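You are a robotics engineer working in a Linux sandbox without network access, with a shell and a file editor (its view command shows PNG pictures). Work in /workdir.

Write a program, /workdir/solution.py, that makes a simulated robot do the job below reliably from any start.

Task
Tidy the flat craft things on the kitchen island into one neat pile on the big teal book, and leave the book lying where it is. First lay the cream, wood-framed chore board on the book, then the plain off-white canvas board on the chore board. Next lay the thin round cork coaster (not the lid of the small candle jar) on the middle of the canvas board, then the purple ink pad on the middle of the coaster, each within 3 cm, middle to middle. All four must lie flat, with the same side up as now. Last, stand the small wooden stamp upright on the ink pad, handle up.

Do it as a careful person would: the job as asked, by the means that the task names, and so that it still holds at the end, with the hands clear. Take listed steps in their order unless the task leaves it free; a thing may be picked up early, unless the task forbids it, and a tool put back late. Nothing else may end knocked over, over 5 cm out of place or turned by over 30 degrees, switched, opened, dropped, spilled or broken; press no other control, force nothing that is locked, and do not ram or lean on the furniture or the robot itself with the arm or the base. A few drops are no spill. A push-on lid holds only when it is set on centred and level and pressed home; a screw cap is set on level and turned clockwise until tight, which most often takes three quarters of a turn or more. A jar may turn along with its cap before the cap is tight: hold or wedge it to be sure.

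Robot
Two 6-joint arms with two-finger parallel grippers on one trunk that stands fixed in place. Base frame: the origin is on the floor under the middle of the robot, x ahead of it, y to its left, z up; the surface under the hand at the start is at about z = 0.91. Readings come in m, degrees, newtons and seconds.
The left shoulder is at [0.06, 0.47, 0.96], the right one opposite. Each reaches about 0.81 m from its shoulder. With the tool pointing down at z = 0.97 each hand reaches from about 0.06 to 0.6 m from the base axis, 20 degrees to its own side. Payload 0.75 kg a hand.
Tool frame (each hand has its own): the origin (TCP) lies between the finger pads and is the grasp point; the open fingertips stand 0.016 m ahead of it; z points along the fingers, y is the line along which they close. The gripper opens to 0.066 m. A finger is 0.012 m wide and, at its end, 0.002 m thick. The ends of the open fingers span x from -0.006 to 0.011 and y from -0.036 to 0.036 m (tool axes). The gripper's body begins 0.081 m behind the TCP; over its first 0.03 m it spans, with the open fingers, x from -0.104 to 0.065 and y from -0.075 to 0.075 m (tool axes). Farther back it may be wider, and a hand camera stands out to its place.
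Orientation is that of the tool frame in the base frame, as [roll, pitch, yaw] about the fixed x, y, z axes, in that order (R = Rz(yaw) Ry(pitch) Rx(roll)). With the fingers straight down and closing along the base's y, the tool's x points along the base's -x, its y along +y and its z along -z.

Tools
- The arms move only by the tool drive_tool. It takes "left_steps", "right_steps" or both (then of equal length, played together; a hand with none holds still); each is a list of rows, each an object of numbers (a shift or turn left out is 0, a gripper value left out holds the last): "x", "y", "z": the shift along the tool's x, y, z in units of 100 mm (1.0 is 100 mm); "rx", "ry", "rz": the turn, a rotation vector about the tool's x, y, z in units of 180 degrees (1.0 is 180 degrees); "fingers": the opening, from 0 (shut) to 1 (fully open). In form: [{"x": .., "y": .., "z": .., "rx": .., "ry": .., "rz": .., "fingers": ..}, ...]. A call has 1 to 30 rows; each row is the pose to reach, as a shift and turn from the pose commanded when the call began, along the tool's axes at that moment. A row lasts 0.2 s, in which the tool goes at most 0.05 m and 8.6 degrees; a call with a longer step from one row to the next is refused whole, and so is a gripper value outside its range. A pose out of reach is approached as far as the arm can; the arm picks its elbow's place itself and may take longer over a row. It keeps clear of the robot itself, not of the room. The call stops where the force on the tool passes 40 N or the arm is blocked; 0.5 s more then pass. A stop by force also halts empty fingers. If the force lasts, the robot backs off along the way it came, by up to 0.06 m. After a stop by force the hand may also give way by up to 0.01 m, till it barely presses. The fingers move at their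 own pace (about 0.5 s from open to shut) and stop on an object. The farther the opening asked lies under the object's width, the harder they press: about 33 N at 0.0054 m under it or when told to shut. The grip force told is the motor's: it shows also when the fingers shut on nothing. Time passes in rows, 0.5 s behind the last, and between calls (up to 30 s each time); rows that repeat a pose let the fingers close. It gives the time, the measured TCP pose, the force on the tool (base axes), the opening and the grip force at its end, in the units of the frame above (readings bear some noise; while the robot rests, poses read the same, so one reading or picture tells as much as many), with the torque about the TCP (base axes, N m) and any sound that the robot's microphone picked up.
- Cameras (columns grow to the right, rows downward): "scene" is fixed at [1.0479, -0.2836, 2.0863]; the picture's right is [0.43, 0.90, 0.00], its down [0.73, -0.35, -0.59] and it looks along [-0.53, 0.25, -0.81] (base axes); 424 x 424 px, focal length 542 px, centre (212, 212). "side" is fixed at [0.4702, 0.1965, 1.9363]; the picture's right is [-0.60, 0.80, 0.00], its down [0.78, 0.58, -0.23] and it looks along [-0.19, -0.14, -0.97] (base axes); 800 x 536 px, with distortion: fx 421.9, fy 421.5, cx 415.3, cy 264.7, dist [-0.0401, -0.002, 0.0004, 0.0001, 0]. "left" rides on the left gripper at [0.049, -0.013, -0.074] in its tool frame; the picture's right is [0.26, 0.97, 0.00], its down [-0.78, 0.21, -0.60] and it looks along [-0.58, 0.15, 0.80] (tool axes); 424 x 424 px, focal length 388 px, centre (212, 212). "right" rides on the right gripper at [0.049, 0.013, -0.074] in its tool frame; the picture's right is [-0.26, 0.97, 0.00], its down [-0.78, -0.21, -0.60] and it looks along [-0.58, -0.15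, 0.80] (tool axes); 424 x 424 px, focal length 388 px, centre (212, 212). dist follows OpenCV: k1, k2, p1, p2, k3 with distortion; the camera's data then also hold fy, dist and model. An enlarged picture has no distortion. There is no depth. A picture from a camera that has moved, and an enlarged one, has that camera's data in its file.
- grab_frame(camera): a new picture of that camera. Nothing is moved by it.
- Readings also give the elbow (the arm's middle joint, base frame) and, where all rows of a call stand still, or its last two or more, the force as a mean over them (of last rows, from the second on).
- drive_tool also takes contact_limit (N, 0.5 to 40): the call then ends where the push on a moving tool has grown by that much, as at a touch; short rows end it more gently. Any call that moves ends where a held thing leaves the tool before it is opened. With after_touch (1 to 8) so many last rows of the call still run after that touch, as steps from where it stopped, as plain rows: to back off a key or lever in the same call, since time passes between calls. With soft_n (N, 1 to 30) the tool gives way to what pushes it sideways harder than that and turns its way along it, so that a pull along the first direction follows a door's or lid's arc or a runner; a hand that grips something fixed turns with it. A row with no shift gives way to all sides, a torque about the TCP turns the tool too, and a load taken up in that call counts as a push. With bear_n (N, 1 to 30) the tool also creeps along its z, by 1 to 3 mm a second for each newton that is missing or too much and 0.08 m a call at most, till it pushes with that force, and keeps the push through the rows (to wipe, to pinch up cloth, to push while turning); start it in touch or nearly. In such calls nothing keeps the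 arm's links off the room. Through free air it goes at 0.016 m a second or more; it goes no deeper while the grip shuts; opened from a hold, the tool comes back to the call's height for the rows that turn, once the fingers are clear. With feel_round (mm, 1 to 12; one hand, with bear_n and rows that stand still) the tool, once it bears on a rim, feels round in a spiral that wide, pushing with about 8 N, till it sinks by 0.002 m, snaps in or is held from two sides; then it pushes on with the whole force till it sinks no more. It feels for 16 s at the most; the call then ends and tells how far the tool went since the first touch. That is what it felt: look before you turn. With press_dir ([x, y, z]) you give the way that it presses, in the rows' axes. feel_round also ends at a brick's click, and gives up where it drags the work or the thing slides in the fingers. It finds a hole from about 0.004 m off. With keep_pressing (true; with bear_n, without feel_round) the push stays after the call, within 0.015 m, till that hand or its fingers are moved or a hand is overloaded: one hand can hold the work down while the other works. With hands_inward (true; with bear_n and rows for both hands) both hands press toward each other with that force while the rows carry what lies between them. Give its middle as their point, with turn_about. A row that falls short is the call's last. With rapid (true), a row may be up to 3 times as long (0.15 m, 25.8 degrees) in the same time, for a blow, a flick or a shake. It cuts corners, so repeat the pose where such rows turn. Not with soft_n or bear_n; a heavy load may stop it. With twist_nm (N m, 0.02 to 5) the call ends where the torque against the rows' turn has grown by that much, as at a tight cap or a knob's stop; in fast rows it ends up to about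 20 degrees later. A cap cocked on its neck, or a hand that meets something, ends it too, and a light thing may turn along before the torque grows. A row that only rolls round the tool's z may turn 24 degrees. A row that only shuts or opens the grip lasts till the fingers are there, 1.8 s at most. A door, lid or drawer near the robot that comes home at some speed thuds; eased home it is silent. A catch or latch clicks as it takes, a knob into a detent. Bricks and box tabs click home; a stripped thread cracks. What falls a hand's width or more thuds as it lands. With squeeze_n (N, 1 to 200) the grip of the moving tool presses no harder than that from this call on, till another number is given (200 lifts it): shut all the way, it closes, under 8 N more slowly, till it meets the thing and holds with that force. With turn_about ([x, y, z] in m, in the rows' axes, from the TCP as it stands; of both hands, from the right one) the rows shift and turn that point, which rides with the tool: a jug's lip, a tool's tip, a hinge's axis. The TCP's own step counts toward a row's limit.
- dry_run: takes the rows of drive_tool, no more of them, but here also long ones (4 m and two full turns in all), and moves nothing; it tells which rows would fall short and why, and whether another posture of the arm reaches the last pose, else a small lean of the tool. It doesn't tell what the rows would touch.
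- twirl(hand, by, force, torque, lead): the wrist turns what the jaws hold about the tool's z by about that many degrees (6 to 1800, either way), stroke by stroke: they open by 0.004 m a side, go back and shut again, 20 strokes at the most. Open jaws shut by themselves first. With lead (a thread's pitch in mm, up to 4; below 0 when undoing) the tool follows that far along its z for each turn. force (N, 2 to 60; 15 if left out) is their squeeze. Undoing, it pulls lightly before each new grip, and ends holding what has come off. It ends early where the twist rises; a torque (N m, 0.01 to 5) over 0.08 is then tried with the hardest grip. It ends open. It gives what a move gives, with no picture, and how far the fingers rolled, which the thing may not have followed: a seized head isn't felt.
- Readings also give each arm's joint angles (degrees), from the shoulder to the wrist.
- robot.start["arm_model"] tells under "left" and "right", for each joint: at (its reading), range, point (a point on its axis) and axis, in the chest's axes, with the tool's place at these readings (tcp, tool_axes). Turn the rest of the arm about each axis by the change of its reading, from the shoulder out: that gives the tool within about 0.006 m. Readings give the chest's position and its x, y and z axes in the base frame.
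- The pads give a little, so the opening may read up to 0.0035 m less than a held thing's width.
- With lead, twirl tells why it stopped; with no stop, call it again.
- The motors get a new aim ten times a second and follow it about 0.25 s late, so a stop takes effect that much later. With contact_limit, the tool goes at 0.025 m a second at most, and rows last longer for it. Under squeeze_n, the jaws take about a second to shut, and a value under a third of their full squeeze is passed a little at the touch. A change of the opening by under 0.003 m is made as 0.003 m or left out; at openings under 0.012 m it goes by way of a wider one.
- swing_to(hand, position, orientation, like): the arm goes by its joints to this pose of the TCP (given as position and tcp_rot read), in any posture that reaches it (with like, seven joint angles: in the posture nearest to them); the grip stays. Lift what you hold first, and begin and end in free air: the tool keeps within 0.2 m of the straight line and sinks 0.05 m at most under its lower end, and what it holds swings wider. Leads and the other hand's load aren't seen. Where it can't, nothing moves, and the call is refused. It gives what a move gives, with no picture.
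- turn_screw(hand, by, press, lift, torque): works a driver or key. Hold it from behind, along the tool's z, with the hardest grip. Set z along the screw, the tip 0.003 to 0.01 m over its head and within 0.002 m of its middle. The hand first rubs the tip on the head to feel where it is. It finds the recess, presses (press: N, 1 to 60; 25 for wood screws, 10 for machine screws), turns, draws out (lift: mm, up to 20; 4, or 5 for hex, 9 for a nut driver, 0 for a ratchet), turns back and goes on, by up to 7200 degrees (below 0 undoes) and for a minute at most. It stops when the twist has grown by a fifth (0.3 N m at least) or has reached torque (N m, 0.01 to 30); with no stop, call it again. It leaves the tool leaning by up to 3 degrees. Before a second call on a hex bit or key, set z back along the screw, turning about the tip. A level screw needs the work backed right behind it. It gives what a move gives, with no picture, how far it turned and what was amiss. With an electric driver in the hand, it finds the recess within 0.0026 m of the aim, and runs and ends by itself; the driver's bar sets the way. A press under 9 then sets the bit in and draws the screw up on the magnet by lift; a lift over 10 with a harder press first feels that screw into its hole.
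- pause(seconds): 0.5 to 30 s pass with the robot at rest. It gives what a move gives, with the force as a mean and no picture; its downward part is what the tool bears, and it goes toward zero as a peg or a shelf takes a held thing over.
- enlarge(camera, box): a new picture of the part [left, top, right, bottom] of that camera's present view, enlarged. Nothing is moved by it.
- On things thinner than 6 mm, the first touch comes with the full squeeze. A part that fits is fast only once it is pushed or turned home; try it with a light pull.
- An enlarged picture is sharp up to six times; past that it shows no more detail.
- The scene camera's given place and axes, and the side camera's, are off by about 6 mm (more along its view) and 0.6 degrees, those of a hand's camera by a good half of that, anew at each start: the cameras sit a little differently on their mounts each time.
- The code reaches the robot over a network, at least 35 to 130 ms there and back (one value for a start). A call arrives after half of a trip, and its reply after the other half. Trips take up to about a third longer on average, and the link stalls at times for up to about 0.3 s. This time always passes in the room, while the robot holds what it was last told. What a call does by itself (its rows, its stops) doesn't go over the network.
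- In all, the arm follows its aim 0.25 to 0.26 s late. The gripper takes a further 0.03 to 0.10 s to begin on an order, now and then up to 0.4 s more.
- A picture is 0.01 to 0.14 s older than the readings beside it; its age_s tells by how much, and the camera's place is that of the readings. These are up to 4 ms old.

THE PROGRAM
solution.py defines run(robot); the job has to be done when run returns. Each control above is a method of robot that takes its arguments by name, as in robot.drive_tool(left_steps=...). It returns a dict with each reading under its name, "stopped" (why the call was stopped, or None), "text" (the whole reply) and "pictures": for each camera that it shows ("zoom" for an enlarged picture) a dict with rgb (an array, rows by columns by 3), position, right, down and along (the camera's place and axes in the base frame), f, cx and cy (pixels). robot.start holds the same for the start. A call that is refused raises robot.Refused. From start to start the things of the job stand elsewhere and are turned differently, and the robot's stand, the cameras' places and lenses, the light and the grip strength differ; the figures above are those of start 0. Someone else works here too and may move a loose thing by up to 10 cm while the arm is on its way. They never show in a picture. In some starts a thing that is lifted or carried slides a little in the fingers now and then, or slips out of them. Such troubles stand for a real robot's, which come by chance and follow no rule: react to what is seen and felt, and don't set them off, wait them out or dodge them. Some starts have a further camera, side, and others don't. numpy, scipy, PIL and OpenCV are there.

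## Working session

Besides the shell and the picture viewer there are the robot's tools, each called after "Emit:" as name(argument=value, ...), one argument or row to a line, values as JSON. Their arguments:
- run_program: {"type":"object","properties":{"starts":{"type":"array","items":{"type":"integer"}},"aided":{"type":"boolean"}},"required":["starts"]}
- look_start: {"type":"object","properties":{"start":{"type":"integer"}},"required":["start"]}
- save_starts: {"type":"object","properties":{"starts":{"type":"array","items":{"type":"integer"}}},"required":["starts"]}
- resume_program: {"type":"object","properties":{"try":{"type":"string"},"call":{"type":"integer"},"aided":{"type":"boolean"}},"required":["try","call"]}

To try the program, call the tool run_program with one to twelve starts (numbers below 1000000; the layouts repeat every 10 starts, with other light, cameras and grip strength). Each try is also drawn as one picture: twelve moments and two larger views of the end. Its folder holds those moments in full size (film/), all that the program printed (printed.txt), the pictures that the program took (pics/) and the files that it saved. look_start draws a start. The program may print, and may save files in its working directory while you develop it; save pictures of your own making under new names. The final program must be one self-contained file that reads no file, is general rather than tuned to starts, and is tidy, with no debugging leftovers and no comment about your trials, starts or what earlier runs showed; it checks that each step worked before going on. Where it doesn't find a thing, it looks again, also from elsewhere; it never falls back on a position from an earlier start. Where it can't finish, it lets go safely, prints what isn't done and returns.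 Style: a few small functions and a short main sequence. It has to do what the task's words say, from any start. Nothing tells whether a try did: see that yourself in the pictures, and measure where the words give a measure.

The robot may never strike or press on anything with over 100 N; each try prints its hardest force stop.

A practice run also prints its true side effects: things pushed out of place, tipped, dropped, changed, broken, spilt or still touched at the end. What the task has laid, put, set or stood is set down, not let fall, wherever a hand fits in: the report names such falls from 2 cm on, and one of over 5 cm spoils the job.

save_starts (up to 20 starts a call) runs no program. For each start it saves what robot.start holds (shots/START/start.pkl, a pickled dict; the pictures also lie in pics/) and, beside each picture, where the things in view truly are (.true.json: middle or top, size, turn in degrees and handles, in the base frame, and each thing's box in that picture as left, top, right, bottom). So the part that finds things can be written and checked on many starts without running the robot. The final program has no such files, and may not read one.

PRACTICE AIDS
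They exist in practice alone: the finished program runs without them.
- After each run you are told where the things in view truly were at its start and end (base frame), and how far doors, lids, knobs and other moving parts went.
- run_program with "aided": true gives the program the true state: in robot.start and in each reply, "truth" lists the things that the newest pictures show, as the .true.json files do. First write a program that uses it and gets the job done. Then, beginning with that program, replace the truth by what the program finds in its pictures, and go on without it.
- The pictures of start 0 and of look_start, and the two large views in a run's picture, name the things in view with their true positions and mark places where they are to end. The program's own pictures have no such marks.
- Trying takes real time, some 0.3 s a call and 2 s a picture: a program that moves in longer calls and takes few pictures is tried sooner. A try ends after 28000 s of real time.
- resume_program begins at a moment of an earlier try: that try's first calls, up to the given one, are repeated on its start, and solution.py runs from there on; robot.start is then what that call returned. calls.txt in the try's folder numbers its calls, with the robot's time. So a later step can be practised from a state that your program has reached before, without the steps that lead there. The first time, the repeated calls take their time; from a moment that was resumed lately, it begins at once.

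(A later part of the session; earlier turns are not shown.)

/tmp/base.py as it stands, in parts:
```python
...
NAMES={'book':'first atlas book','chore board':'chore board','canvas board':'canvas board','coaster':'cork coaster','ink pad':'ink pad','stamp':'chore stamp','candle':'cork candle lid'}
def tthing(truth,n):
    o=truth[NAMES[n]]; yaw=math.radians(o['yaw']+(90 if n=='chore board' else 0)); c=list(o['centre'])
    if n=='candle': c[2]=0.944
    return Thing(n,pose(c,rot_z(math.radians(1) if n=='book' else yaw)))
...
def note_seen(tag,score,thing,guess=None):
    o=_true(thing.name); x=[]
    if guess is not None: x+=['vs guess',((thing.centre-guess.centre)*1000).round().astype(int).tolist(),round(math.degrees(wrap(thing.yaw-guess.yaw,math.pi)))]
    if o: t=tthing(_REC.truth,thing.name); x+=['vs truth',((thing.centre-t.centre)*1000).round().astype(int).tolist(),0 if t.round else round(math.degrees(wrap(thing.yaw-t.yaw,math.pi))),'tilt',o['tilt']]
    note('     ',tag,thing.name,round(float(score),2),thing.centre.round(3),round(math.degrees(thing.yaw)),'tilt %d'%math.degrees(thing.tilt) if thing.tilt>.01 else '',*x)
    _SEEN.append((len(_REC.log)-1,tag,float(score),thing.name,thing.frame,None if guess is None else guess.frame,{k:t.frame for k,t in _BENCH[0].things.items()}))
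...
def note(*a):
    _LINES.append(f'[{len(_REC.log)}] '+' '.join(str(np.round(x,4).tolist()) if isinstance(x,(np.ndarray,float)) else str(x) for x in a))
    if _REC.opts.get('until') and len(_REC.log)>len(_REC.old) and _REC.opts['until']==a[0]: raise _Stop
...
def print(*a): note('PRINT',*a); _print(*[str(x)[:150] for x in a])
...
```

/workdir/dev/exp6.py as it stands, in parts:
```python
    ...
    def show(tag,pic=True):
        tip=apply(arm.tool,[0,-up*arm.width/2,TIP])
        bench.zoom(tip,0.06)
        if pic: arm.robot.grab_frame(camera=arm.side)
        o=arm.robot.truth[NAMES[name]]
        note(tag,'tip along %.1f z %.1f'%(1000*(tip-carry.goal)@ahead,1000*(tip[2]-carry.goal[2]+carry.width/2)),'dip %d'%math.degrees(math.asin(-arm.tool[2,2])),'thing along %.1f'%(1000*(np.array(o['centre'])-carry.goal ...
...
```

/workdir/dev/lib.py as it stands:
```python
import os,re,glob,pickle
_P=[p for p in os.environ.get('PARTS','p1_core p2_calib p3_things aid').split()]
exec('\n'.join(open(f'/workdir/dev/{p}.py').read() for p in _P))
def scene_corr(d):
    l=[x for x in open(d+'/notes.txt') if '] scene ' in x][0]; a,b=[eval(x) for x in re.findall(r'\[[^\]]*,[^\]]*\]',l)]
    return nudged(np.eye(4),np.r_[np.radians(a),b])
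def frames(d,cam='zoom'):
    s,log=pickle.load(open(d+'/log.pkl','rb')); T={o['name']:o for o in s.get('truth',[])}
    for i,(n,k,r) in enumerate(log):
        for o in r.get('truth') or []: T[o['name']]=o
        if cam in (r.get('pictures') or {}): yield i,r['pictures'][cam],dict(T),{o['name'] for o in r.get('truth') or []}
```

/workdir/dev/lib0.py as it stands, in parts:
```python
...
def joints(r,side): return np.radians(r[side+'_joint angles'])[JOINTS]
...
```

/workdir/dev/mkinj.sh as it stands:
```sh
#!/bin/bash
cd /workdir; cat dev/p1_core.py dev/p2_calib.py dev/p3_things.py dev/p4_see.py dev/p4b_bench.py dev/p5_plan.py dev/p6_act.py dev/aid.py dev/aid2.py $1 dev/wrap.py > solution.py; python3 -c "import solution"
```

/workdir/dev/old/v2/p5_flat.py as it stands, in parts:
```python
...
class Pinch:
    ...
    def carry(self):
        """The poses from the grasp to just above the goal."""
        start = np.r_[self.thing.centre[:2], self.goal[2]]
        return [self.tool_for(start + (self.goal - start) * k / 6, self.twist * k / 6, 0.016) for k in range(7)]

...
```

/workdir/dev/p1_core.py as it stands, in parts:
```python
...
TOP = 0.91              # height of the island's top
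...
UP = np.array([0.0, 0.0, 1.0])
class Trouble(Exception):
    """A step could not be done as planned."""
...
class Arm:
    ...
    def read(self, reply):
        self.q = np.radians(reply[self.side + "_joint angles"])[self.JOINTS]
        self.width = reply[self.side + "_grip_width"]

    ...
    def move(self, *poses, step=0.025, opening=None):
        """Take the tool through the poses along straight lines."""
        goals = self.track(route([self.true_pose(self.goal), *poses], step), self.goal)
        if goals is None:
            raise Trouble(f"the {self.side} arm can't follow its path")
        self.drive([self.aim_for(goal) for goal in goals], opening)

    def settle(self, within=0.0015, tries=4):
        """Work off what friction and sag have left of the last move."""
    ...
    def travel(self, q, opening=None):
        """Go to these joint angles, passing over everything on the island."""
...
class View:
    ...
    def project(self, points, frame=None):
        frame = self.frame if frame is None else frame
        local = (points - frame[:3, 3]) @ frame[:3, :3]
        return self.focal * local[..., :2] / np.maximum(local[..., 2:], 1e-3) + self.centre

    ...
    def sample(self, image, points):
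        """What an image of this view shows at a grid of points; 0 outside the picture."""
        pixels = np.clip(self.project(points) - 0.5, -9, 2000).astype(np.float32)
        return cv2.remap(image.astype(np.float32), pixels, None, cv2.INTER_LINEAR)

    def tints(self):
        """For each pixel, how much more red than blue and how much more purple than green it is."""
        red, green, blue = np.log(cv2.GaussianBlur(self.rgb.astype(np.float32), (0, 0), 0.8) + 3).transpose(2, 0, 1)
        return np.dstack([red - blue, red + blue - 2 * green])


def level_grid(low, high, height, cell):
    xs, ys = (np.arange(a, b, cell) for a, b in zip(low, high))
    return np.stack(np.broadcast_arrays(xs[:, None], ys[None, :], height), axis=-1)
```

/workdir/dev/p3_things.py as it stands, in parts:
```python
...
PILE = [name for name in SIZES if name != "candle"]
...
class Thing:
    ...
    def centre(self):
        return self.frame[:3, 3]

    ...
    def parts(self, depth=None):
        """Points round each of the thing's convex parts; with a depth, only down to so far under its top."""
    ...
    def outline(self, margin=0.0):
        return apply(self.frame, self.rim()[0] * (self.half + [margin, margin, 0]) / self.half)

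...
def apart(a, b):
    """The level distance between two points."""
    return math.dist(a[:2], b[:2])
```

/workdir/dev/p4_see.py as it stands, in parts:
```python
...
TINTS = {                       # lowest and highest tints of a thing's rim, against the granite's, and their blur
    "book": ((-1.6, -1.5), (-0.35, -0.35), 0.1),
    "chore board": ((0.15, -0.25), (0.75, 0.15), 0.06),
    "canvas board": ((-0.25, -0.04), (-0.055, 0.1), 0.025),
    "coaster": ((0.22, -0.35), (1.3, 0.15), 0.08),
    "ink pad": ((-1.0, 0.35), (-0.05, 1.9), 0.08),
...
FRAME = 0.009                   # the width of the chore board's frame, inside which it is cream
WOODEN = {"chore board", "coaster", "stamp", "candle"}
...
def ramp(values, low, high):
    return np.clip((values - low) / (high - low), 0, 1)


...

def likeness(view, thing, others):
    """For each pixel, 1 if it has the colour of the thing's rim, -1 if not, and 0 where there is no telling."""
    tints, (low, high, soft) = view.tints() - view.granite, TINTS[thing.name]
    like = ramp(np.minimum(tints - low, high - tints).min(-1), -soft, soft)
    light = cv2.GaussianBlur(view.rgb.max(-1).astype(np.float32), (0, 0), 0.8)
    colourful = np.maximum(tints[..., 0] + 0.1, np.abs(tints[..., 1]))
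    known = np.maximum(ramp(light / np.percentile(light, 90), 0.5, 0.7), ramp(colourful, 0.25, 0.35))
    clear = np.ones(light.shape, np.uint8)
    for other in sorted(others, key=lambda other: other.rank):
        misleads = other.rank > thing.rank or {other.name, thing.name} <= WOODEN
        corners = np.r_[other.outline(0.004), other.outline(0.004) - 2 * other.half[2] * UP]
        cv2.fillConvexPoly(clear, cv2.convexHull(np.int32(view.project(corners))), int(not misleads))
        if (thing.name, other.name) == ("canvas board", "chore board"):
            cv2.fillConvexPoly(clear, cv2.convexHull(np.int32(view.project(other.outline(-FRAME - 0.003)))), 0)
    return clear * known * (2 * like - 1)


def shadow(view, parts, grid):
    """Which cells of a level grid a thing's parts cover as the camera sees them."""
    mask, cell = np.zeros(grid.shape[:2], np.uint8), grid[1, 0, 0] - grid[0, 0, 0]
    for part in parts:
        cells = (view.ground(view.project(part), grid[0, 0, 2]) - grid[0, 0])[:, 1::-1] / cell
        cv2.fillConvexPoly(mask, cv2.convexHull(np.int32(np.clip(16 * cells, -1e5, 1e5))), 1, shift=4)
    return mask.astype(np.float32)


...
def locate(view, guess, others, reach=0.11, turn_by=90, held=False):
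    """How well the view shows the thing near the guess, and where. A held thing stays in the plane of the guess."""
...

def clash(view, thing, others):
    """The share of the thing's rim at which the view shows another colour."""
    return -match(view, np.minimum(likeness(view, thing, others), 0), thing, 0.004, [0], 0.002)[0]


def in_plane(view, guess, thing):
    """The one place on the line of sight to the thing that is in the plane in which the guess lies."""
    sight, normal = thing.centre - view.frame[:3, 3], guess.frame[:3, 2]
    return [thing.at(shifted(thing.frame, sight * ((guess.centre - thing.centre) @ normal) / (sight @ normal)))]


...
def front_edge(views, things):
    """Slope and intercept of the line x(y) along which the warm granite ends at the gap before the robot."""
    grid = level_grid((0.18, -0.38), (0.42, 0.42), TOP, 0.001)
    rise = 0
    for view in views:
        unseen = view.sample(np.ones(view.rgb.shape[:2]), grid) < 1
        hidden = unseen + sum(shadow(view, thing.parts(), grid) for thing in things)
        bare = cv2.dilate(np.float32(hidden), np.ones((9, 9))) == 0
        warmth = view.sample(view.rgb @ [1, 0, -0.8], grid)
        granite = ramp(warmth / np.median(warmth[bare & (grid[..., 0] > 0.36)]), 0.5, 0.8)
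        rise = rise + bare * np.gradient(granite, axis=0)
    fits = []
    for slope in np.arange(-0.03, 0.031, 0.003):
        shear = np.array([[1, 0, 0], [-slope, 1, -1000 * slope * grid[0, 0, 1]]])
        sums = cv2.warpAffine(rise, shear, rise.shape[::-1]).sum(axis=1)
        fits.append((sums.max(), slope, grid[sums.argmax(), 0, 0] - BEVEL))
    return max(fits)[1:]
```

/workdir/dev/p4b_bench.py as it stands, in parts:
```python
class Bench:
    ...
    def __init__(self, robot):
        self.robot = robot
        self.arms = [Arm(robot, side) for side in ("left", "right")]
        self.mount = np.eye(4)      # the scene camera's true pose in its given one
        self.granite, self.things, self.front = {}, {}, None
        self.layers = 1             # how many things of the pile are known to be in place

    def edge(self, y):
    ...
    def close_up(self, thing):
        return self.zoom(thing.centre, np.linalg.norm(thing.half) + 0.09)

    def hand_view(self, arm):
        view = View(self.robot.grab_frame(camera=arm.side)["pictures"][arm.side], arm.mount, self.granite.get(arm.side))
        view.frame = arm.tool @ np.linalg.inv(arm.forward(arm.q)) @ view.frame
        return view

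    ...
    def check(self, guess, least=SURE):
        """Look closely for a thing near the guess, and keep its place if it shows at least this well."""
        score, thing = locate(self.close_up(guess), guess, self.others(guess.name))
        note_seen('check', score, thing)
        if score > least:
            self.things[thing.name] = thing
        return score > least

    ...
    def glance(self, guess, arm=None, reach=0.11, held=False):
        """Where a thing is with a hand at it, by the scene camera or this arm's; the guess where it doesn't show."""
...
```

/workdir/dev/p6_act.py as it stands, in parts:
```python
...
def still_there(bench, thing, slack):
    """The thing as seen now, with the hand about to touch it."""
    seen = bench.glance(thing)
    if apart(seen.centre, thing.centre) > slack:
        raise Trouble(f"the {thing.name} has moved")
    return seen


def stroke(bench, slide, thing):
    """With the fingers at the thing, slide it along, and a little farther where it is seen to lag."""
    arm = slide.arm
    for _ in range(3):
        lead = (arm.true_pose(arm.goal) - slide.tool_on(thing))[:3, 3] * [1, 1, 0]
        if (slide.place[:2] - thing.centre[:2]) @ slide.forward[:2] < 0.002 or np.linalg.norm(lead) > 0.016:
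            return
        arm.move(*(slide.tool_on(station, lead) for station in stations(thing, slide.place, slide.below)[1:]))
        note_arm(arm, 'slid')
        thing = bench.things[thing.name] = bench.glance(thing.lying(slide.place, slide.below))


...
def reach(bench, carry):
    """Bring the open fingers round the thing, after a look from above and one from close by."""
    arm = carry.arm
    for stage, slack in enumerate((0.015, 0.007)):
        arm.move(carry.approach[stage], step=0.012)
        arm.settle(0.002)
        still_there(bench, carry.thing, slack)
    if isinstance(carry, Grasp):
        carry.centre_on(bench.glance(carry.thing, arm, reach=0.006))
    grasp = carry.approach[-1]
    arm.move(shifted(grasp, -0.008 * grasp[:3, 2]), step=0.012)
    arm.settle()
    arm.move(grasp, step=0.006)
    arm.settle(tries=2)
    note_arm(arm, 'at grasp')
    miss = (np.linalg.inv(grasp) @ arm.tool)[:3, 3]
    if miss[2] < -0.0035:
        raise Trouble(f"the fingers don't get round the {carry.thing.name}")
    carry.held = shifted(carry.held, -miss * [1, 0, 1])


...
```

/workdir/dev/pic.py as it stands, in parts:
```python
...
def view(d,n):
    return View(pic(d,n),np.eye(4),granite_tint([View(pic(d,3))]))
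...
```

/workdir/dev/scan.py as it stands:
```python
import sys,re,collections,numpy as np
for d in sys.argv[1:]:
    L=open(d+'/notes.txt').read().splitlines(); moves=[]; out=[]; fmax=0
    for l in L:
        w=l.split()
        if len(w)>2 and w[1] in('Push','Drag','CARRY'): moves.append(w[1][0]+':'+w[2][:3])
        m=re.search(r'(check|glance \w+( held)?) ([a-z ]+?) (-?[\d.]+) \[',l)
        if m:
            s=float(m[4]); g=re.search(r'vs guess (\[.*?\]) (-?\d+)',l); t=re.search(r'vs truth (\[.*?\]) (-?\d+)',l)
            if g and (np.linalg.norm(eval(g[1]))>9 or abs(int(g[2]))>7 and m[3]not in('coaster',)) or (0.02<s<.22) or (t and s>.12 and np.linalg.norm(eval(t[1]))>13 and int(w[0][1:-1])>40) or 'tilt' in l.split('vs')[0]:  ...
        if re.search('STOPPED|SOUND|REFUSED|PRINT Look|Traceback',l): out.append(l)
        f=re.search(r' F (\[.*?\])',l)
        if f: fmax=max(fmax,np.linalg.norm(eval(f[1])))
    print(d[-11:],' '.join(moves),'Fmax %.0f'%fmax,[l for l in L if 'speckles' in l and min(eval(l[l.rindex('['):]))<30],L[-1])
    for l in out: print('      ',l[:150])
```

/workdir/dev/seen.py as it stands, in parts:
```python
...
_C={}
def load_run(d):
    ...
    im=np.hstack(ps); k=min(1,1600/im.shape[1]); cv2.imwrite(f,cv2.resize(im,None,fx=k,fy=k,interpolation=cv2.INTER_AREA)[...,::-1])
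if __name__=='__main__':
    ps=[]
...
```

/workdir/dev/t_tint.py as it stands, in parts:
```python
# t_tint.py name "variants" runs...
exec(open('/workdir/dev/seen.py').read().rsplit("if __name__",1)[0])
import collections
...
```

```bash
cd /workdir; grep -B12 -A16 -m1 "missed the stamp" runs/028_start83/notes.txt | grep -vE "check (candle|book|chore|canvas|coaster)" | cut -c1-160; echo; grep -B14 -A12 -m1 "can't follow" runs/028_start101/notes.txt | grep -vE "check (candle|book|stamp|ink)" | cut -c1-160; echo; python3 dev/scan.py runs/028_* | cut -c1-170 | head -60
```

```text
[316]       check ink pad 0.59 [0.464, 0.038, 0.96] -90  vs truth [1, 3, 0] 0 tilt 0
[320] STATE stamp [0.231, 0.048, -0.056] 44
[320] CARRY stamp left [-46.0, -15.0, 25.0] 0.016 cpu 50
[328]       glance scene stamp 0.47 [0.694, 0.087, 0.939] -41  vs guess [-1, 1, 0] 5 vs truth [0, 6, 0] -3 tilt 0
[331]       glance scene stamp 0.48 [0.695, 0.087, 0.939] -46  vs guess [0, 1, 0] 0 vs truth [1, 6, 0] -8 tilt 0
[332]       glance hand stamp -0.0 [0.681, 0.098, 0.939] -65  vs guess [-14, 12, 0] -19 vs truth [-13, 17, 0] -27 tilt 0
[337]    at grasp tip [0.702, 0.0787, 0.9493] miss [-0.0005, 0.0006, -0.0031] F [-2.2, 2.3, 4.1] w 0.0659
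[338]    gripped  tip [0.7015, 0.0784, 0.9484] miss [-0.001, 0.0002, -0.0039] F [1.5, -0.2, 3.5] w 0.0106
[341] PRINT Looking again: the fingers have missed the stamp.
[345]       check stamp 0.8 [0.695, 0.089, 0.939] -48  vs truth [1, 6, 0] -6 tilt 0
[346]       check ink pad 0.65 [0.464, 0.038, 0.96] -90  vs truth [1, 3, 0] 0 tilt 0
[350] STATE stamp [0.231, 0.051, -0.056] 42
[350] CARRY stamp left [-46.0, -30.0, 25.0] 0.016 cpu 53
[355]       glance scene stamp 0.48 [0.695, 0.089, 0.939] -50  vs guess [0, 0, 0] -2 vs truth [1, 6, 0] -8 tilt 0
[358]       glance scene stamp 0.48 [0.695, 0.089, 0.939] -51  vs guess [0, 0, 0] -3 vs truth [1, 6, 0] -9 tilt 0
[359]       glance hand stamp -0.0 [0.676, 0.102, 0.939] -70  vs guess [-19, 13, 0] -22 vs truth [-18, 19, 0] -28 tilt 0
[366]    at grasp tip [0.7024, 0.081, 0.9524] miss [-0.0001, -0.0002, 0.0] F [-23.1, 8.4, 3.9] w 0.0657
[367]    gripped  tip [0.703, 0.0815, 0.9537] miss [0.0005, 0.0004, 0.0013] F [-23.7, 9.1, 3.4] w 0.0207
[368]    lifted   tip [0.7029, 0.0819, 1.0215] miss [0.0003, 0.0008, -0.0029] F [-1.5, -0.4, -8.5] w 0.0207
[371]    hover    tip [0.4656, 0.027, 1.0235] miss [-0.001, -0.0004, -0.0008] F [1.7, 0.2, -9.1] w 0.0207

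[280]       check coaster 0.68 [0.409, 0.031, 0.951] 15  vs truth [-4, -1, 0] 0 tilt 0
[281]       check canvas board 0.43 [0.405, 0.03, 0.946] -1  vs truth [-4, -3, 0] -1 tilt 0
[282]       check chore board 0.0 [0.397, 0.032, 0.941] -2  vs truth [-12, -1, 0] 0 tilt 0
[283] STATE ink pad [0.2246, 0.2332, -0.044] 3
[283] CARRY ink pad left [18.0, -18.0, 70.0] 0.026 cpu 48
[288]       glance scene ink pad 0.68 [0.633, 0.264, 0.916] 18  vs guess [-1, 0, 0] 0 vs truth [-5, -2, 0] 0 tilt 0
[290]       glance scene ink pad 0.63 [0.633, 0.264, 0.916] 18  vs guess [-1, 0, 0] 0 vs truth [-5, -2, 0] 0 tilt 0
[291]       glance hand ink pad 0.55 [0.631, 0.263, 0.916] 19  vs guess [-3, -1, 0] 1 vs truth [-7, -3, 0] 1 tilt 0
[297]    at grasp tip [0.635, 0.2645, 0.9156] miss [0.0014, 0.0003, -0.0002] F [-5.0, 2.9, 0.5] w 0.066
[298]    gripped  tip [0.6356, 0.2641, 0.9158] miss [0.002, -0.0001, -0.0] F [21.2, -9.6, 13.5] w 0.0549
[303] PRINT Looking again: the left arm can't follow its path.
[309]       check coaster 0.71 [0.409, 0.031, 0.951] 15  vs truth [-4, -1, 0] 0 tilt 0
[310]       check canvas board 0.42 [0.405, 0.03, 0.946] -1  vs truth [-4, -3, 0] -1 tilt 0
[311]       check chore board 0.0 [0.401, 0.034, 0.941] 3  vs truth [-8, 1, 0] 5 tilt 0
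[312] STATE ink pad [0.2246, 0.2312, -0.044] 3
[312] Drag ink pad left [0.496, 0.2622] 0.0 [0.2917, -0.4061, -0.866] cpu 52
[315]       glance scene ink pad 0.76 [0.634, 0.263, 0.916] 18  vs guess [0, 1, 0] 0 vs truth [-5, -1, 0] 0 tilt 0
[321]       glance scene ink pad 0.74 [0.634, 0.263, 0.916] 18  vs guess [0, 0, 0] 0 vs truth [-5, -1, 0] 0 tilt 0
[322]    pressed  tip [0.6443, 0.2621, 0.9261] miss [0.002, -0.001, 0.0101] F [7.3, 0.3, 12.5] w 0.0

28_start101 D:cho D:cho C:cho D:cho P:can C:can P:can P:coa C:coa C:ink D:ink C:ink C:sta Fmax 27 [] [409] real 1093 cpu 57
       [54] glance scene chore board 0.74 [0.404, 0.26, 0.913] 44 vs guess [23, -1, 0] -1 vs truth [-13, 0, 0] 0 tilt 0
       [54] PRINT Looking again: the chore board has moved.
       [146] glance scene canvas board 0.33 [0.331, -0.2, 0.912] 14 vs guess [-49, -27, 0] 13 vs truth [-53, -29, 0] 13 tilt 0
       [152] glance scene canvas board 0.38 [0.324, -0.158, 0.912] 1 vs guess [0, -10, 0] 0 vs truth [-3, 3, 0] 0 tilt 0
       [154] glance scene canvas board 0.35 [0.321, -0.161, 0.912] 5 vs guess [-3, -13, 0] 4 vs truth [-4, -1, 0] 4 tilt 0
       [202] check chore board 0.21 [0.404, 0.03, 0.941] 0 vs truth [-5, -3, 0] 2 tilt 0
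       [227] glance scene coaster 0.05 [0.447, -0.355, 0.913] 0 vs guess [0, 2, 0] 0 vs truth [-3, 1, 0] 0 tilt 0
       [230] glance scene coaster 0.04 [0.454, -0.364, 0.913] 0 vs guess [7, -7, 0] 0 vs truth [4, -8, 0] 0 tilt 0
       [233] glance scene coaster 0.04 [0.247, -0.116, 0.913] 0 vs guess [-29, 3, 0] 0 vs truth [-32, 2, 0] 0 tilt 0
       [262] glance scene held coaster 0.65 [0.403, 0.03, 0.984] 15 tilt 19 vs guess [-4, 0, 1] 0 vs truth [-4, -2, 0] 0 tilt 20
       [303] PRINT Looking again: the left arm can't follow its path.
28_start107 P:cho C:cho D:cho P:can C:can P:can P:coa C:coa C:ink C:sta Fmax 27 ['[26] speckles left [80, 20, 80, 80]'] [358] real 965 cpu 46
       [222] glance scene coaster 0.19 [0.324, -0.068, 0.913] 0 vs guess [-1, 2, 0] 0 vs truth [-6, -1, 0] 0 tilt 0
       [253] glance scene held coaster 0.76 [0.463, 0.074, 0.983] 0 tilt 19 vs guess [1, -2, -1] 0 vs truth [-4, -1, 2] 0 tilt 20
       [326] glance hand stamp 0.43 [0.701, 0.273, 0.939] -34 vs guess [-3, 1, 0] 10 vs truth [-4, 1, 0] 6 tilt 0
28_start118 P:cho C:cho D:cho P:can P:can C:can P:can P:coa C:coa C:ink C:sta Fmax 31 [] [369] real 1003 cpu 48
       [62] glance scene chore board 0.56 [0.318, 0.326, 0.913] 62 vs guess [6, 16, 0] 1 vs truth [4, 1, 0] 0 tilt 0
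       [134] glance scene canvas board 0.47 [0.379, -0.158, 0.912] 1 vs guess [3, -51, 0] 1 vs truth [4, 7, 0] 0 tilt 0
       [136] glance scene canvas board 0.47 [0.38, -0.174, 0.912] 1 vs guess [4, -67, 0] 1 vs truth [4, -1, 0] 0 tilt 0
       [139] glance scene canvas board 0.43 [0.335, -0.164, 0.912] 3 vs guess [2, -74, 0] 3 vs truth [5, 5, 0] -1 tilt 0
       [159] glance scene canvas board 0.36 [0.329, -0.088, 0.912] 4 vs guess [-2, 9, 0] 0 vs truth [4, 7, 0] 0 tilt 0
       [229] glance scene coaster 0.02 [0.419, -0.272, 0.913] 0 vs guess [-4, 37, 0] 0 vs truth [0, 37, 0] 0 tilt 0
       [235] glance scene coaster 0.04 [0.426, -0.286, 0.913] 0 vs guess [3, 23, 0] 0 vs truth [7, 23, 0] 0 tilt 0
       [238] glance scene coaster 0.16 [0.289, -0.052, 0.913] 0 vs guess [3, 11, 0] 0 vs truth [6, 10, 0] 0 tilt 0
       [268] glance scene held coaster 0.67 [0.425, 0.094, 0.977] 75 tilt 14 vs guess [4, 4, -1] 0 vs truth [4, 3, -1] 0 tilt 14
       [309] glance scene held ink pad 0.49 [0.423, 0.078, 0.986] -1 vs guess [1, -11, 0] -1 vs truth [8, -8, 7] -1 tilt 5
28_start126 D:cho C:cho D:cho P:can C:can P:can P:coa P:coa C:coa C:ink C:sta Fmax 31 [] [362] real 1035 cpu 44
       [130] glance scene canvas board 0.29 [0.308, -0.064, 0.912] 1 vs guess [-57, 5, 0] 0 vs truth [-64, 5, 0] 0 tilt 0
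       [132] glance scene canvas board 0.23 [0.353, -0.131, 0.912] 13 vs guess [-12, -62, 0] 12 vs truth [-19, -62, 0] 12 tilt 0
       [135] glance scene canvas board 0.23 [0.255, -0.086, 0.912] 0 vs guess [-65, -42, 0] -1 vs truth [-72, -35, 0] -2 tilt 0
       [212] glance scene coaster 0.1 [0.449, -0.267, 0.913] 0 vs guess [3, 3, 0] 0 vs truth [-3, 4, -2] 0 tilt 2
       [215] glance scene coaster 0.08 [0.447, -0.267, 0.913] 0 vs guess [1, 3, 0] 0 vs truth [-5, 4, -2] 0 tilt 2
       [218] glance scene coaster 0.12 [0.294, -0.027, 0.913] 0 vs guess [20, -13, 0] 0 vs truth [-7, 5, 0] 0 tilt 0
       [235] glance scene coaster 0.21 [0.296, -0.03, 0.913] 0 vs guess [1, 0, 0] 0 vs truth [-5, 4, 0] 0 tilt 0
       [238] glance scene coaster 0.21 [0.272, -0.012, 0.913] 0 vs guess [-2, 2, 0] 0 vs truth [-5, 4, 0] 0 tilt 0
       [268] glance scene held coaster 0.69 [0.41, 0.131, 0.985] 0 tilt 19 vs guess [0, -2, 0] 0 vs truth [-5, 0, 0] 0 tilt 19
       [323] check coaster 0.2 [0.413, 0.135, 0.951] 0 vs truth [-4, 2, 0] 0 tilt 0
28_start132 P:cho C:cho D:cho P:can C:can P:can P:can P:coa C:coa C:ink C:sta Fmax 22 [] [343] real 981 cpu 48
       [187] PRINT Looking again: the canvas board has moved.
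       [217] check book 0.55 [0.415, 0.094, 0.924] 0 vs truth [0, 14, 0] -1 tilt 90
       [222] glance scene coaster 0.14 [0.381, -0.3, 0.913] 0 vs guess [-2, 1, 0] 0 vs truth [-3, 1, 0] 0 tilt 0
       [236] check book 0.53 [0.415, 0.094, 0.924] 0 vs truth [0, 14, 0] -1 tilt 90
       [251] glance scene held coaster 0.61 [0.417, 0.092, 0.988] 45 tilt 26 vs guess [-2, 1, 0] 0 vs truth [0, -1, 1] 0 tilt 26
       [279] glance hand ink pad -0.04 [0.606, 0.295, 0.916] -101 vs guess [-8, -5, 0] -14 vs truth [-7, -5, 0] -14 tilt 0
28_start143 P:cho P:cho C:cho P:cho P:can C:can P:can P:coa C:coa C:ink C:sta Fmax 29 [] [374] real 975 cpu 51
       [60] glance scene chore board 0.55 [0.388, 0.229, 0.913] -15 vs guess [11, -4, 0] 1 vs truth [1, 1, 0] 1 tilt 0
       [62] glance scene chore board 0.52 [0.386, 0.227, 0.913] -15 vs guess [9, -6, 0] 0 vs truth [1, 1, 0] 1 tilt 0
       [270] glance scene held coaster 0.65 [0.467, 0.026, 0.989] 15 tilt 25 vs guess [-2, -3, 1] 0 vs truth [0, 3, 0] 0 tilt 26
       [316] glance scene held ink pad 0.18 [0.466, 0.031, 0.976] -90 vs guess [-3, 2, 0] 0 vs truth [-2, 5, 1] 0 tilt 0
       [317] glance scene coaster 0.21 [0.469, 0.027, 0.951] 15 vs guess [0, -2, 0] 0 vs truth [1, 1, 0] 0 tilt 0
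       [345] glance hand stamp 0.0 [0.69, 0.085, 0.939] -52 vs guess [-3, 0, 0] -10 vs truth [-4, 4, 0] -14 tilt 0
28_start155 D:cho C:cho D:cho P:can C:can P:can P:coa C:coa C:ink C:sta Fmax 25 [] [349] real 1010 cpu 43
       [135] glance scene canvas board 0.27 [0.452, -0.091, 0.912] 0 vs guess [50, 40, 0] 6 vs truth [50, 38, 0] 6 tilt 0
       [139] glance scene canvas board 0.21 [0.455, -0.093, 0.912] 0 vs guess [53, 38, 0] 6 vs truth [53, 36, 0] 6 tilt 0
       [186] check chore board 0.17 [0.411, 0.08, 0.941] -1 vs truth [-1, -2, 0] 0 tilt 0
       [247] glance scene held coaster 0.59 [0.416, 0.073, 0.986] 30 tilt 26 vs guess [1, -2, 0] 0 vs truth [0, -4, 1] 0 tilt 26
       [317] glance hand stamp 0.41 [0.637, 0.184, 0.939] -89 vs guess [-4, 1, 0] -8 vs truth [-5, 0, 0] -6 tilt 0
       [344] check stamp 0.2 [0.416, 0.076, 0.995] -77 vs truth [0, -3, 0] 6 tilt 0
28_start162 P:cho C:cho D:cho C:can P:can P:coa C:coa C:ink C:sta Fmax 21 [] [335] real 956 cpu 45
```

```bash
cd /workdir && cat > dev/t_ncc.py <<'EOF'
exec(open('/workdir/dev/seen.py').read().rsplit("if __name__",1)[0])
def pattern(view, grid):
    grey = view.sample(view.rgb.mean(-1), grid)
    return (cv2.GaussianBlur(grey, (0, 0), 1.2) + 10) / (cv2.GaussianBlur(grey, (0, 0), 5) + 10) - 1
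def sameness(view, before, guess, rival, others, er=9, clip=.08):
    grid = level_grid(guess.centre[:2] - 0.22, guess.centre[:2] + 0.22, guess.centre[2], 0.001)
    either = np.abs(shadow(view, guess.parts(), grid) - shadow(view, rival.parts(), grid))
    shown = np.abs(view.sample(known(view, guess, others), grid)) * (before.sample(np.ones(before.rgb.shape[:2]), grid) == 1)
    w = either * cv2.erode(np.float32(shown > .5), np.ones((er, er)))
    a, b = (np.clip(pattern(v, grid), -clip, clip) * w for v in (view, before))
    return (a * b).sum() / math.sqrt((a * a).sum() * (b * b).sum() + 1e-9), w.sum()
src=open('/workdir/dev/p4_see.py').read(); f=src[src.index('def likeness'):src.index('def shadow')].replace('def likeness','def known').replace('clear * known * (2 * like - 1)','clear * known'); exec(f)
out=[]
for d in sys.argv[1:]:
    C=load_run(d); ref={}; own=False
    for i,c in sorted(C.items()):
        n=c['thing'].name
        if c['tag']=='check':
            if c['score']>.12 or n not in ref: ref[n]=c
        elif c['tag']=='glance scene' and n in ref:
            g,t=c['guess'],c['thing']; r=ref[n]
            if NAMES[n] not in r['truth']: continue
            if apart(g.centre,r['thing'].centre)>.012: continue   # after a slide of ours
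            if apart(g.centre,t.centre)<.012: continue
            mv=apart(tthing(c['truth'],n).centre,tthing(r['truth'],n).centre)
            s,w=sameness(c['view'],r['view'],g,t,c['others'])
            cl=clash(c['view'],g,c['others'])-clash(c['view'],t,c['others'])
            out.append((mv>.008,round(float(s),2),d[-12:],i,n,'score',round(float(c['score']),2),'moved',round(mv*1000),'rival',round(1000*apart(g.centre,t.centre)),'area',int(w),'clash',round(cl,2)))
    _C.clear()
for o in sorted(out): print(*o)
EOF
time python3 dev/t_ncc.py $(ls -d runs/01[459]_* runs/02[028]_* | while read d; do [ -f $d/seen.pkl ] && echo $d; done) 2>&1 | tail -80
```

```text
False 0.0 028_start118 229 coaster score 0.02 moved 0 rival 37 area 0 clash -0.0
False 0.0 028_start118 235 coaster score 0.04 moved 0 rival 23 area 0 clash -0.0
False 0.7 028_start196 131 canvas board score 0.3 moved 0 rival 46 area 524 clash 0.05
False 0.74 /020_start67 86 book score 0.53 moved 0 rival 13 area 137 clash -0.01
False 0.74 028_start126 130 canvas board score 0.29 moved 0 rival 57 area 485 clash 0.02
False 0.83 028_start196 222 coaster score 0.15 moved 0 rival 12 area 28 clash 0.01
False 0.85 028_start155 135 canvas board score 0.27 moved 0 rival 64 area 10149 clash -0.03
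False 0.86 028_start155 139 canvas board score 0.21 moved 0 rival 65 area 11918 clash -0.05
False 0.94 028_start101 146 canvas board score 0.33 moved 0 rival 56 area 3970 clash 0.01
False 0.94 028_start126 132 canvas board score 0.23 moved 0 rival 63 area 11776 clash -0.0
False 0.99 /028_start83 291 ink pad score 0.26 moved 0 rival 14 area 125 clash -0.0
False 1.0 /014_start27 92 book score 0.59 moved 0 rival 13 area 201 clash -0.0
False 1.0 /022_start83 89 book score 0.5 moved 0 rival 13 area 400 clash 0.01
True -0.35 /022_start83 119 chore board score 0.57 moved 60 rival 59 area 9907 clash 0.35
True -0.13 028_start101 54 chore board score 0.74 moved 32 rival 23 area 8190 clash 0.7
True -0.1 /020_start64 112 chore board score 0.51 moved 74 rival 75 area 11524 clash 0.17
True -0.08 /014_start30 278 ink pad score 0.72 moved 64 rival 64 area 6635 clash 0.59
True 0.0 /028_start83 268 ink pad score 0.37 moved 62 rival 62 area 1350 clash 0.11
True 0.03 /014_start34 135 canvas board score 0.62 moved 59 rival 58 area 12782 clash 0.14
True 0.05 028_start118 136 canvas board score 0.47 moved 66 rival 67 area 22938 clash -0.02
True 0.06 /020_start68 132 canvas board score 0.61 moved 32 rival 21 area 3141 clash 0.02
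True 0.08 028_start118 134 canvas board score 0.47 moved 58 rival 51 area 17675 clash -0.01
True 0.1 /020_start61 54 chore board score 0.68 moved 31 rival 25 area 6299 clash 0.4
True 0.1 /020_start68 135 canvas board score 0.52 moved 97 rival 98 area 19392 clash 0.29
True 0.13 /020_start75 54 chore board score 0.77 moved 30 rival 31 area 7967 clash 0.37
real	0m5.749s
user	0m3.908s
sys	0m1.839s
```

```bash
cd /workdir && mkdir -p dev/old/v3 && cp dev/p[1-6]*.py dev/old/v3/ && python3 - <<'EOF'
def sub(path, pairs):
    s = open(path).read()
    for a, b in pairs:
        assert s.count(a) == 1, (path, a)
        s = s.replace(a, b)
    open(path, 'w').write(s)

s=open('dev/p4_see.py').read()
old=s[s.index('def likeness'):s.index('def shadow')]
new='''def legible(view, thing, others):
    """For each pixel, 1 where it tells about the thing, and 0 where a hand, deep shade or another thing is in the way."""
    tints, light = view.tints() - view.granite, cv2.GaussianBlur(view.rgb.max(-1).astype(np.float32), (0, 0), 0.8)
    colourful = np.maximum(tints[..., 0] + 0.1, np.abs(tints[..., 1]))
    known = np.maximum(ramp(light / np.percentile(light, 90), 0.5, 0.7), ramp(colourful, 0.25, 0.35))
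    clear = np.ones(light.shape, np.uint8)
    for other in sorted(others, key=lambda other: other.rank):
        misleads = other.rank > thing.rank or {other.name, thing.name} <= WOODEN
        corners = np.r_[other.outline(0.004), other.outline(0.004) - 2 * other.half[2] * UP]
        cv2.fillConvexPoly(clear, cv2.convexHull(np.int32(view.project(corners))), int(not misleads))
        if (thing.name, other.name) == ("canvas board", "chore board"):
            cv2.fillConvexPoly(clear, cv2.convexHull(np.int32(view.project(other.outline(-FRAME - 0.003)))), 0)
    return clear * known


def likeness(view, thing, others):
    """For each pixel, 1 if it has the colour of the thing's rim, -1 if not, and 0 where there is no telling."""
    tints, (low, high, soft) = view.tints() - view.granite, TINTS[thing.name]
    like = ramp(np.minimum(tints - low, high - tints).min(-1), -soft, soft)
    return legible(view, thing, others) * (2 * like - 1)


'''.replace('''"""For each pixel, 1 where it tells about the thing, and 0 where a hand, deep shade or another thing is in the way."""''','''"""For each pixel, 1 where it tells about the thing, 0 where a hand, deep shade or another thing is in the way."""''')
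oldc=s[s.index('def clash'):s.index('def in_plane')]
newc='''def sameness(view, earlier, thing, moved, others):
    """From -1 to 1, how alike two views of one camera are where they would differ had the thing been so moved."""
    grid = level_grid(thing.centre[:2] - 0.22, thing.centre[:2] + 0.22, thing.centre[2], 0.001)
    shown = (view.sample(legible(view, thing, others), grid) > 0.5) & earlier.shows(grid)
    differs = shadow(view, thing.parts(), grid) != shadow(view, moved.parts(), grid)
    telling = differs & (cv2.erode(np.uint8(shown), np.ones((9, 9))) > 0)
    now, then = (np.clip(each.pattern(grid, 5)[telling] - 1, -0.08, 0.08) for each in (view, earlier))
    return (now @ then + 0.05) / (np.linalg.norm(now) * np.linalg.norm(then) + 0.05)


'''
sub('dev/p4_see.py',[(old,new),(oldc,newc),
('''        unseen = view.sample(np.ones(view.rgb.shape[:2]), grid) < 1
        hidden = unseen + sum(''','''        hidden = ~view.shows(grid) + sum(''')])
sub('dev/p1_core.py',[('''    def tints(self):
''','''    def shows(self, points):
        return self.sample(np.ones(self.rgb.shape[:2]), points) == 1

    def pattern(self, points, width):
        """The brightness at a grid of points, as a share of that within so many cells around."""
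        grey = self.sample(self.rgb.mean(-1), points) + 10
        return cv2.GaussianBlur(grey, (0, 0), 1.2) / cv2.GaussianBlur(grey, (0, 0), width)

    def tints(self):
''')])
EOF
sed -n 4,20p dev/p2_calib.py; grep -n "glance\|still_there\|clash" dev/p[1-6]*.py
```

```text
def speckles(view, things=()):
    """Features of the granite pattern as seen from above: their places and descriptors."""
    cell = 0.001
    grid = level_grid((0.24, -0.45), (0.9, 0.5), TOP, cell)
    grey = view.sample(view.rgb.mean(-1), grid)
    pattern = cv2.GaussianBlur(grey, (0, 0), 1.2) / (cv2.GaussianBlur(grey, (0, 0), 10) + 10)
    usable = np.uint8((grey > 0) & (np.linalg.norm(grid - view.frame[:3, 3], axis=-1) < 3 * (view.frame[2, 3] - TOP)))
    for thing in things:
        cv2.fillConvexPoly(usable, np.int32((thing.outline(0.015) - grid[0, 0])[:, 1::-1] / cell), 0)
    image = np.clip(350 * pattern - 200, 0, 255).astype(np.uint8)
    usable = cv2.erode(usable, np.ones((17, 17)))
    keys, descriptors = cv2.SIFT_create(contrastThreshold=0.02).detectAndCompute(image, usable)
    if not keys:
        return np.zeros((0, 3)), np.zeros((0, 128), np.float32)
    return grid[0, 0] + np.array([(key.pt[1] * cell, key.pt[0] * cell, 0) for key in keys]), descriptors


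dev/p4b_bench.py:128:    def glance(self, guess, arm=None, reach=0.11, held=False):
dev/p4b_bench.py:133:        note_seen('glance ' + ('hand' if arm else 'scene') + ' held' * held, score, thing, guess)
dev/p4b_bench.py:136:        return thing if score > self.SURE and clash(view, guess, others) > clash(view, thing, others) + 0.04 else guess
dev/p6_act.py:12:def still_there(bench, thing, slack):
dev/p6_act.py:14:    seen = bench.glance(thing)
dev/p6_act.py:29:        thing = bench.things[thing.name] = bench.glance(thing.lying(slide.place, slide.below))
dev/p6_act.py:36:    thing = still_there(bench, slide.thing, 0.015)
dev/p6_act.py:40:        thing = still_there(bench, thing, 0.007)
dev/p6_act.py:54:        still_there(bench, carry.thing, slack)
dev/p6_act.py:56:        carry.centre_on(bench.glance(carry.thing, arm, reach=0.006))
dev/p6_act.py:98:        bench.things[name] = bench.glance(bench.things[name], reach=0.03, held=True)
dev/p6_act.py:100:    still_there(bench, bench.things[PILE[carry.thing.rank - 1]], 0.02)
```

```bash
cd /workdir && python3 - <<'EOF'
def sub(path, pairs):
    s = open(path).read()
    for a, b in pairs:
        assert s.count(a) == 1, (path, a)
        s = s.replace(a, b)
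    open(path, 'w').write(s)
sub('dev/p1_core.py',[("points) == 1\n","points) > 0.99\n")])
sub('dev/p2_calib.py',[('''    grey = view.sample(view.rgb.mean(-1), grid)
    pattern = cv2.GaussianBlur(grey, (0, 0), 1.2) / (cv2.GaussianBlur(grey, (0, 0), 10) + 10)
    usable = np.uint8((grey > 0) & (np.linalg.norm(grid - view.frame[:3, 3], axis=-1) < 3 * (view.frame[2, 3] - TOP)))
''','''    steep = np.linalg.norm(grid - view.frame[:3, 3], axis=-1) < 3 * (view.frame[2, 3] - TOP)
    usable = np.uint8(view.shows(grid) & steep)
'''),('np.clip(350 * pattern - 200, 0, 255)','np.clip(350 * view.pattern(grid, 10) - 222, 0, 255)')])
s=open('dev/p4b_bench.py').read()
old=s[s.index('    def glance('):]
new='''    def glance(self, guess, arm=None, reach=0.03, held=False):
        """Where a thing is with a hand at it, by the scene camera or this arm's; the guess where it doesn't show."""
        view = self.hand_view(arm) if arm else self.close_up(guess)
        score, thing = locate(view, guess, self.others(guess.name), reach, 18, held)
        note_seen('glance ' + ('hand' if arm else 'scene') + ' held' * held, score, thing, guess)
        return thing if score > (self.LIKELY if apart(thing.centre, guess.centre) < 0.012 else self.SURE) else guess

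    def has_moved(self, thing, slack, arm=None):
        """Whether the thing has left the place where it was last found; this arm's camera sees what its hand hides."""
        view, others = self.close_up(thing), self.others(thing.name)
        score, seen = locate(view, thing, others, turn_by=18)
        note_seen('glance still', score, seen, thing)
        if apart(seen.centre, thing.centre) > slack:
            note('      sameness', float(sameness(view, self.records[thing.name], thing, seen, others)))
            if sameness(view, self.records[thing.name], thing, seen, others) < 0.4:
                return True
        return bool(arm) and score < self.LIKELY and apart(self.glance(thing, arm, 0.11).centre, thing.centre) > 0.015
'''
sub('dev/p4b_bench.py',[(old,new),
('''        self.granite, self.things, self.front = {}, {}, None
''','''        self.granite, self.things, self.front = {}, {}, None
        self.records = {}           # the view in which each thing was last found
'''),
('''        score, thing = locate(self.close_up(guess), guess, self.others(guess.name))
''','''        view = self.close_up(guess)
        score, thing = locate(view, guess, self.others(guess.name))
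'''),
('''            self.things[thing.name] = thing
        return score > least''','''            self.things[thing.name], self.records[thing.name] = thing, view
        return score > least''')])
s=open('dev/p6_act.py').read()
old=s[s.index('def still_there'):s.index('def stroke')]
new='''def expect_unmoved(bench, thing, arm=None, slack=0.007):
    if bench.has_moved(thing, slack, arm):
        raise Trouble(f"the {thing.name} has moved")


'''
sub('dev/p6_act.py',[(old,new),
('''def stroke(bench, slide, thing):
    """With the fingers at the thing, slide it along, and a little farther where it is seen to lag."""
    arm = slide.arm
''','''def stroke(bench, slide):
    """With the fingers at the thing, slide it along, and a little farther where it is seen to lag."""
    arm, thing = slide.arm, slide.thing
'''),
('''    arm = slide.arm
    arm.travel(slide.joints[0], slide.opening)
    thing = still_there(bench, slide.thing, 0.015)
''','''    arm, thing = slide.arm, slide.thing
    arm.travel(slide.joints[0], slide.opening)
    expect_unmoved(bench, thing, arm)
'''),
("        thing = still_there(bench, thing, 0.007)\n","        expect_unmoved(bench, thing, arm)\n"),
("stroke(bench, slide, thing)","stroke(bench, slide)"),
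('''    for stage, slack in enumerate((0.015, 0.007)):
        arm.move(carry.approach[stage], step=0.012)
        arm.settle(0.002)
        still_there(bench, carry.thing, slack)
''','''    for frame in carry.approach[:2]:
        arm.move(frame, step=0.012)
        arm.settle(0.002)
        expect_unmoved(bench, carry.thing, arm)
'''),
("bench.glance(bench.things[name], reach=0.03, held=True)","bench.glance(bench.things[name], held=True)"),
("    still_there(bench, bench.things[PILE[carry.thing.rank - 1]], 0.02)\n","    expect_unmoved(bench, bench.things[PILE[carry.thing.rank - 1]], slack=0.02)\n"),
])
EOF
./build.sh; cat > dev/t_ncc2.py <<'EOF'
exec(open('/workdir/dev/seen.py').read().rsplit("if __name__",1)[0])
out=[]; tot=0
for d in sys.argv[1:]:
    C=load_run(d); ref={}
    for i,c in sorted(C.items()):
        n=c['thing'].name
        if c['tag']=='check':
            if c['score']>.12 or n not in ref: ref[n]=c
        elif c['tag'] in('glance scene','glance still') and n in ref:
            r=ref[n]; g,t=r['thing'],c['thing']
            if NAMES[n] not in r['truth']: continue
            if apart(c['guess'].centre,g.centre)>.015: continue   # after a slide of ours
            tot+=1
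            mv=apart(tthing(c['truth'],n).centre,tthing(r['truth'],n).centre)
            if apart(g.centre,t.centre)<.004 and mv<.004: continue
            s=sameness(c['view'],r['view'],g,t,c['others'])
            out.append((mv>.003,round(float(s),2),d[-12:],i,n,'score',round(float(c['score']),2),'moved',round(mv*1000),'rival',round(1000*apart(g.centre,t.centre))))
    _C.clear()
print(tot,len(out))
for o in sorted(out):
    if o[0] or o[1]<.8: print(*o)
EOF
time python3 dev/t_ncc2.py $(ls -d runs/01[459]_* runs/02[028]_* | while read d; do [ -f $d/seen.pkl ] && echo $d; done) 2>&1 | tail -80; sed -n 1,30p dev/t_cal2.py
```

```text
967 87
False 0.42 /014_start38 157 chore board score 0.32 moved 2 rival 7
False 0.48 028_start126 212 coaster score 0.1 moved 0 rival 4
False 0.62 028_start196 143 canvas board score 0.26 moved 0 rival 6
False 0.72 028_start196 131 canvas board score 0.3 moved 0 rival 46
False 0.73 /020_start63 307 coaster score 0.35 moved 0 rival 4
False 0.75 028_start126 130 canvas board score 0.29 moved 0 rival 57
False 0.77 /020_start67 86 book score 0.53 moved 0 rival 13
True -0.88 /014_start23 81 chore board score 0.57 moved 11 rival 13
True -0.76 028_start143 83 chore board score 0.44 moved 13 rival 13
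True -0.53 /020_start63 81 chore board score 0.46 moved 14 rival 15
True -0.36 /020_start66 82 chore board score 0.55 moved 12 rival 13
True -0.34 028_start173 84 chore board score 0.5 moved 14 rival 13
True -0.33 /022_start83 119 chore board score 0.57 moved 60 rival 61
True -0.26 /020_start62 140 canvas board score 0.53 moved 16 rival 15
True -0.13 028_start101 54 chore board score 0.74 moved 32 rival 23
True -0.1 /020_start64 112 chore board score 0.51 moved 74 rival 75
True -0.07 /014_start30 278 ink pad score 0.72 moved 64 rival 64
True 0.01 /028_start83 268 ink pad score 0.37 moved 62 rival 62
True 0.03 /014_start34 135 canvas board score 0.62 moved 59 rival 58
True 0.06 028_start118 136 canvas board score 0.47 moved 66 rival 67
True 0.07 /020_start68 132 canvas board score 0.61 moved 32 rival 21
True 0.08 028_start118 134 canvas board score 0.47 moved 58 rival 51
True 0.1 /014_start27 146 chore board score 0.39 moved 5 rival 7
True 0.1 /014_start38 161 chore board score 0.33 moved 6 rival 10
True 0.1 /020_start68 135 canvas board score 0.52 moved 97 rival 98
True 0.11 /020_start61 54 chore board score 0.68 moved 31 rival 25
True 0.13 /014_start27 148 chore board score 0.39 moved 6 rival 8
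True 0.13 /020_start75 54 chore board score 0.77 moved 30 rival 31
True 0.29 /014_start27 144 chore board score 0.38 moved 4 rival 6
True 0.34 /014_start38 159 chore board score 0.31 moved 4 rival 9
True 1.0 /022_start83 117 chore board score 0.52 moved 19 rival 2
exec(open('/workdir/dev/pic.py').read())
np.set_printoptions(precision=1,suppress=True,linewidth=200)
TILES=np.array([(0.45, 0.22, TOP), (0.45, -0.2, TOP), (0.68, 0.15, TOP)])
def load(d,ref=None):
    """tiles, things, arms, [(arm,q,view)] of a run; ref gives the arm model where the run has no log"""
    s,log=pickle.load(open(f'/workdir/runs/{ref or d}/log.pkl','rb')); S=pickle.load(open(f'/workdir/runs/{ref or d}/seen.pkl','rb'))
    class Rb: start=s
    arms={k:Arm(Rb,k) for k in('left','right')}; stops=[]; zooms=[]
    for n,k,r in log[:45]:
        if n=='pause':
            for a in arms.values(): a.read(r)
        if n=='grab_frame': a=arms[k['camera']]; stops.append((a,a.q,View(r['pictures'][a.side])))
        if n=='enlarge': zooms.append(View(r['pictures']['zoom']))
    things={}
    for i,tag,score,name,frame,_,_ in S['seen']:
        if i<20 and score>.2: things[name]=Thing(name,frame)
    if ref:
        zooms=[View(pic(d,n)) for n in (3,4,5,6)]; new=[]
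        fs=sorted(glob.glob(f'/workdir/runs/{d}/pics/0[1-4]*_[lr]*.json'))[:8]
        for (a,q,v),f in zip(stops,fs):
            w=View(pic(d,int(os.path.basename(f)[:3]),a.side)); M=np.linalg.inv(a.forward(q))@v.given
            def e(p): D=np.linalg.inv(w.given)@a.forward(p)@M; return np.r_[D[:3,3],turn_of(D[:3,:3])]
            new.append((a,least_squares(e,q).x,w))
        stops=new
    return zooms[1:4],list(things.values()),list(arms.values()),stops,s
def resid(scene,mount,sg):
    out=[]
    for arm,q,view,places,pixels in sg:
        cam=arm.forward(q+arm.offset)@np.linalg.inv(arm.forward(q))@view.given@arm.mount
        pts=scene.ground(scene.project(places,scene.given),TOP,scene.given@mount)
real	0m6.643s
user	0m4.894s
sys	0m2.004s
```

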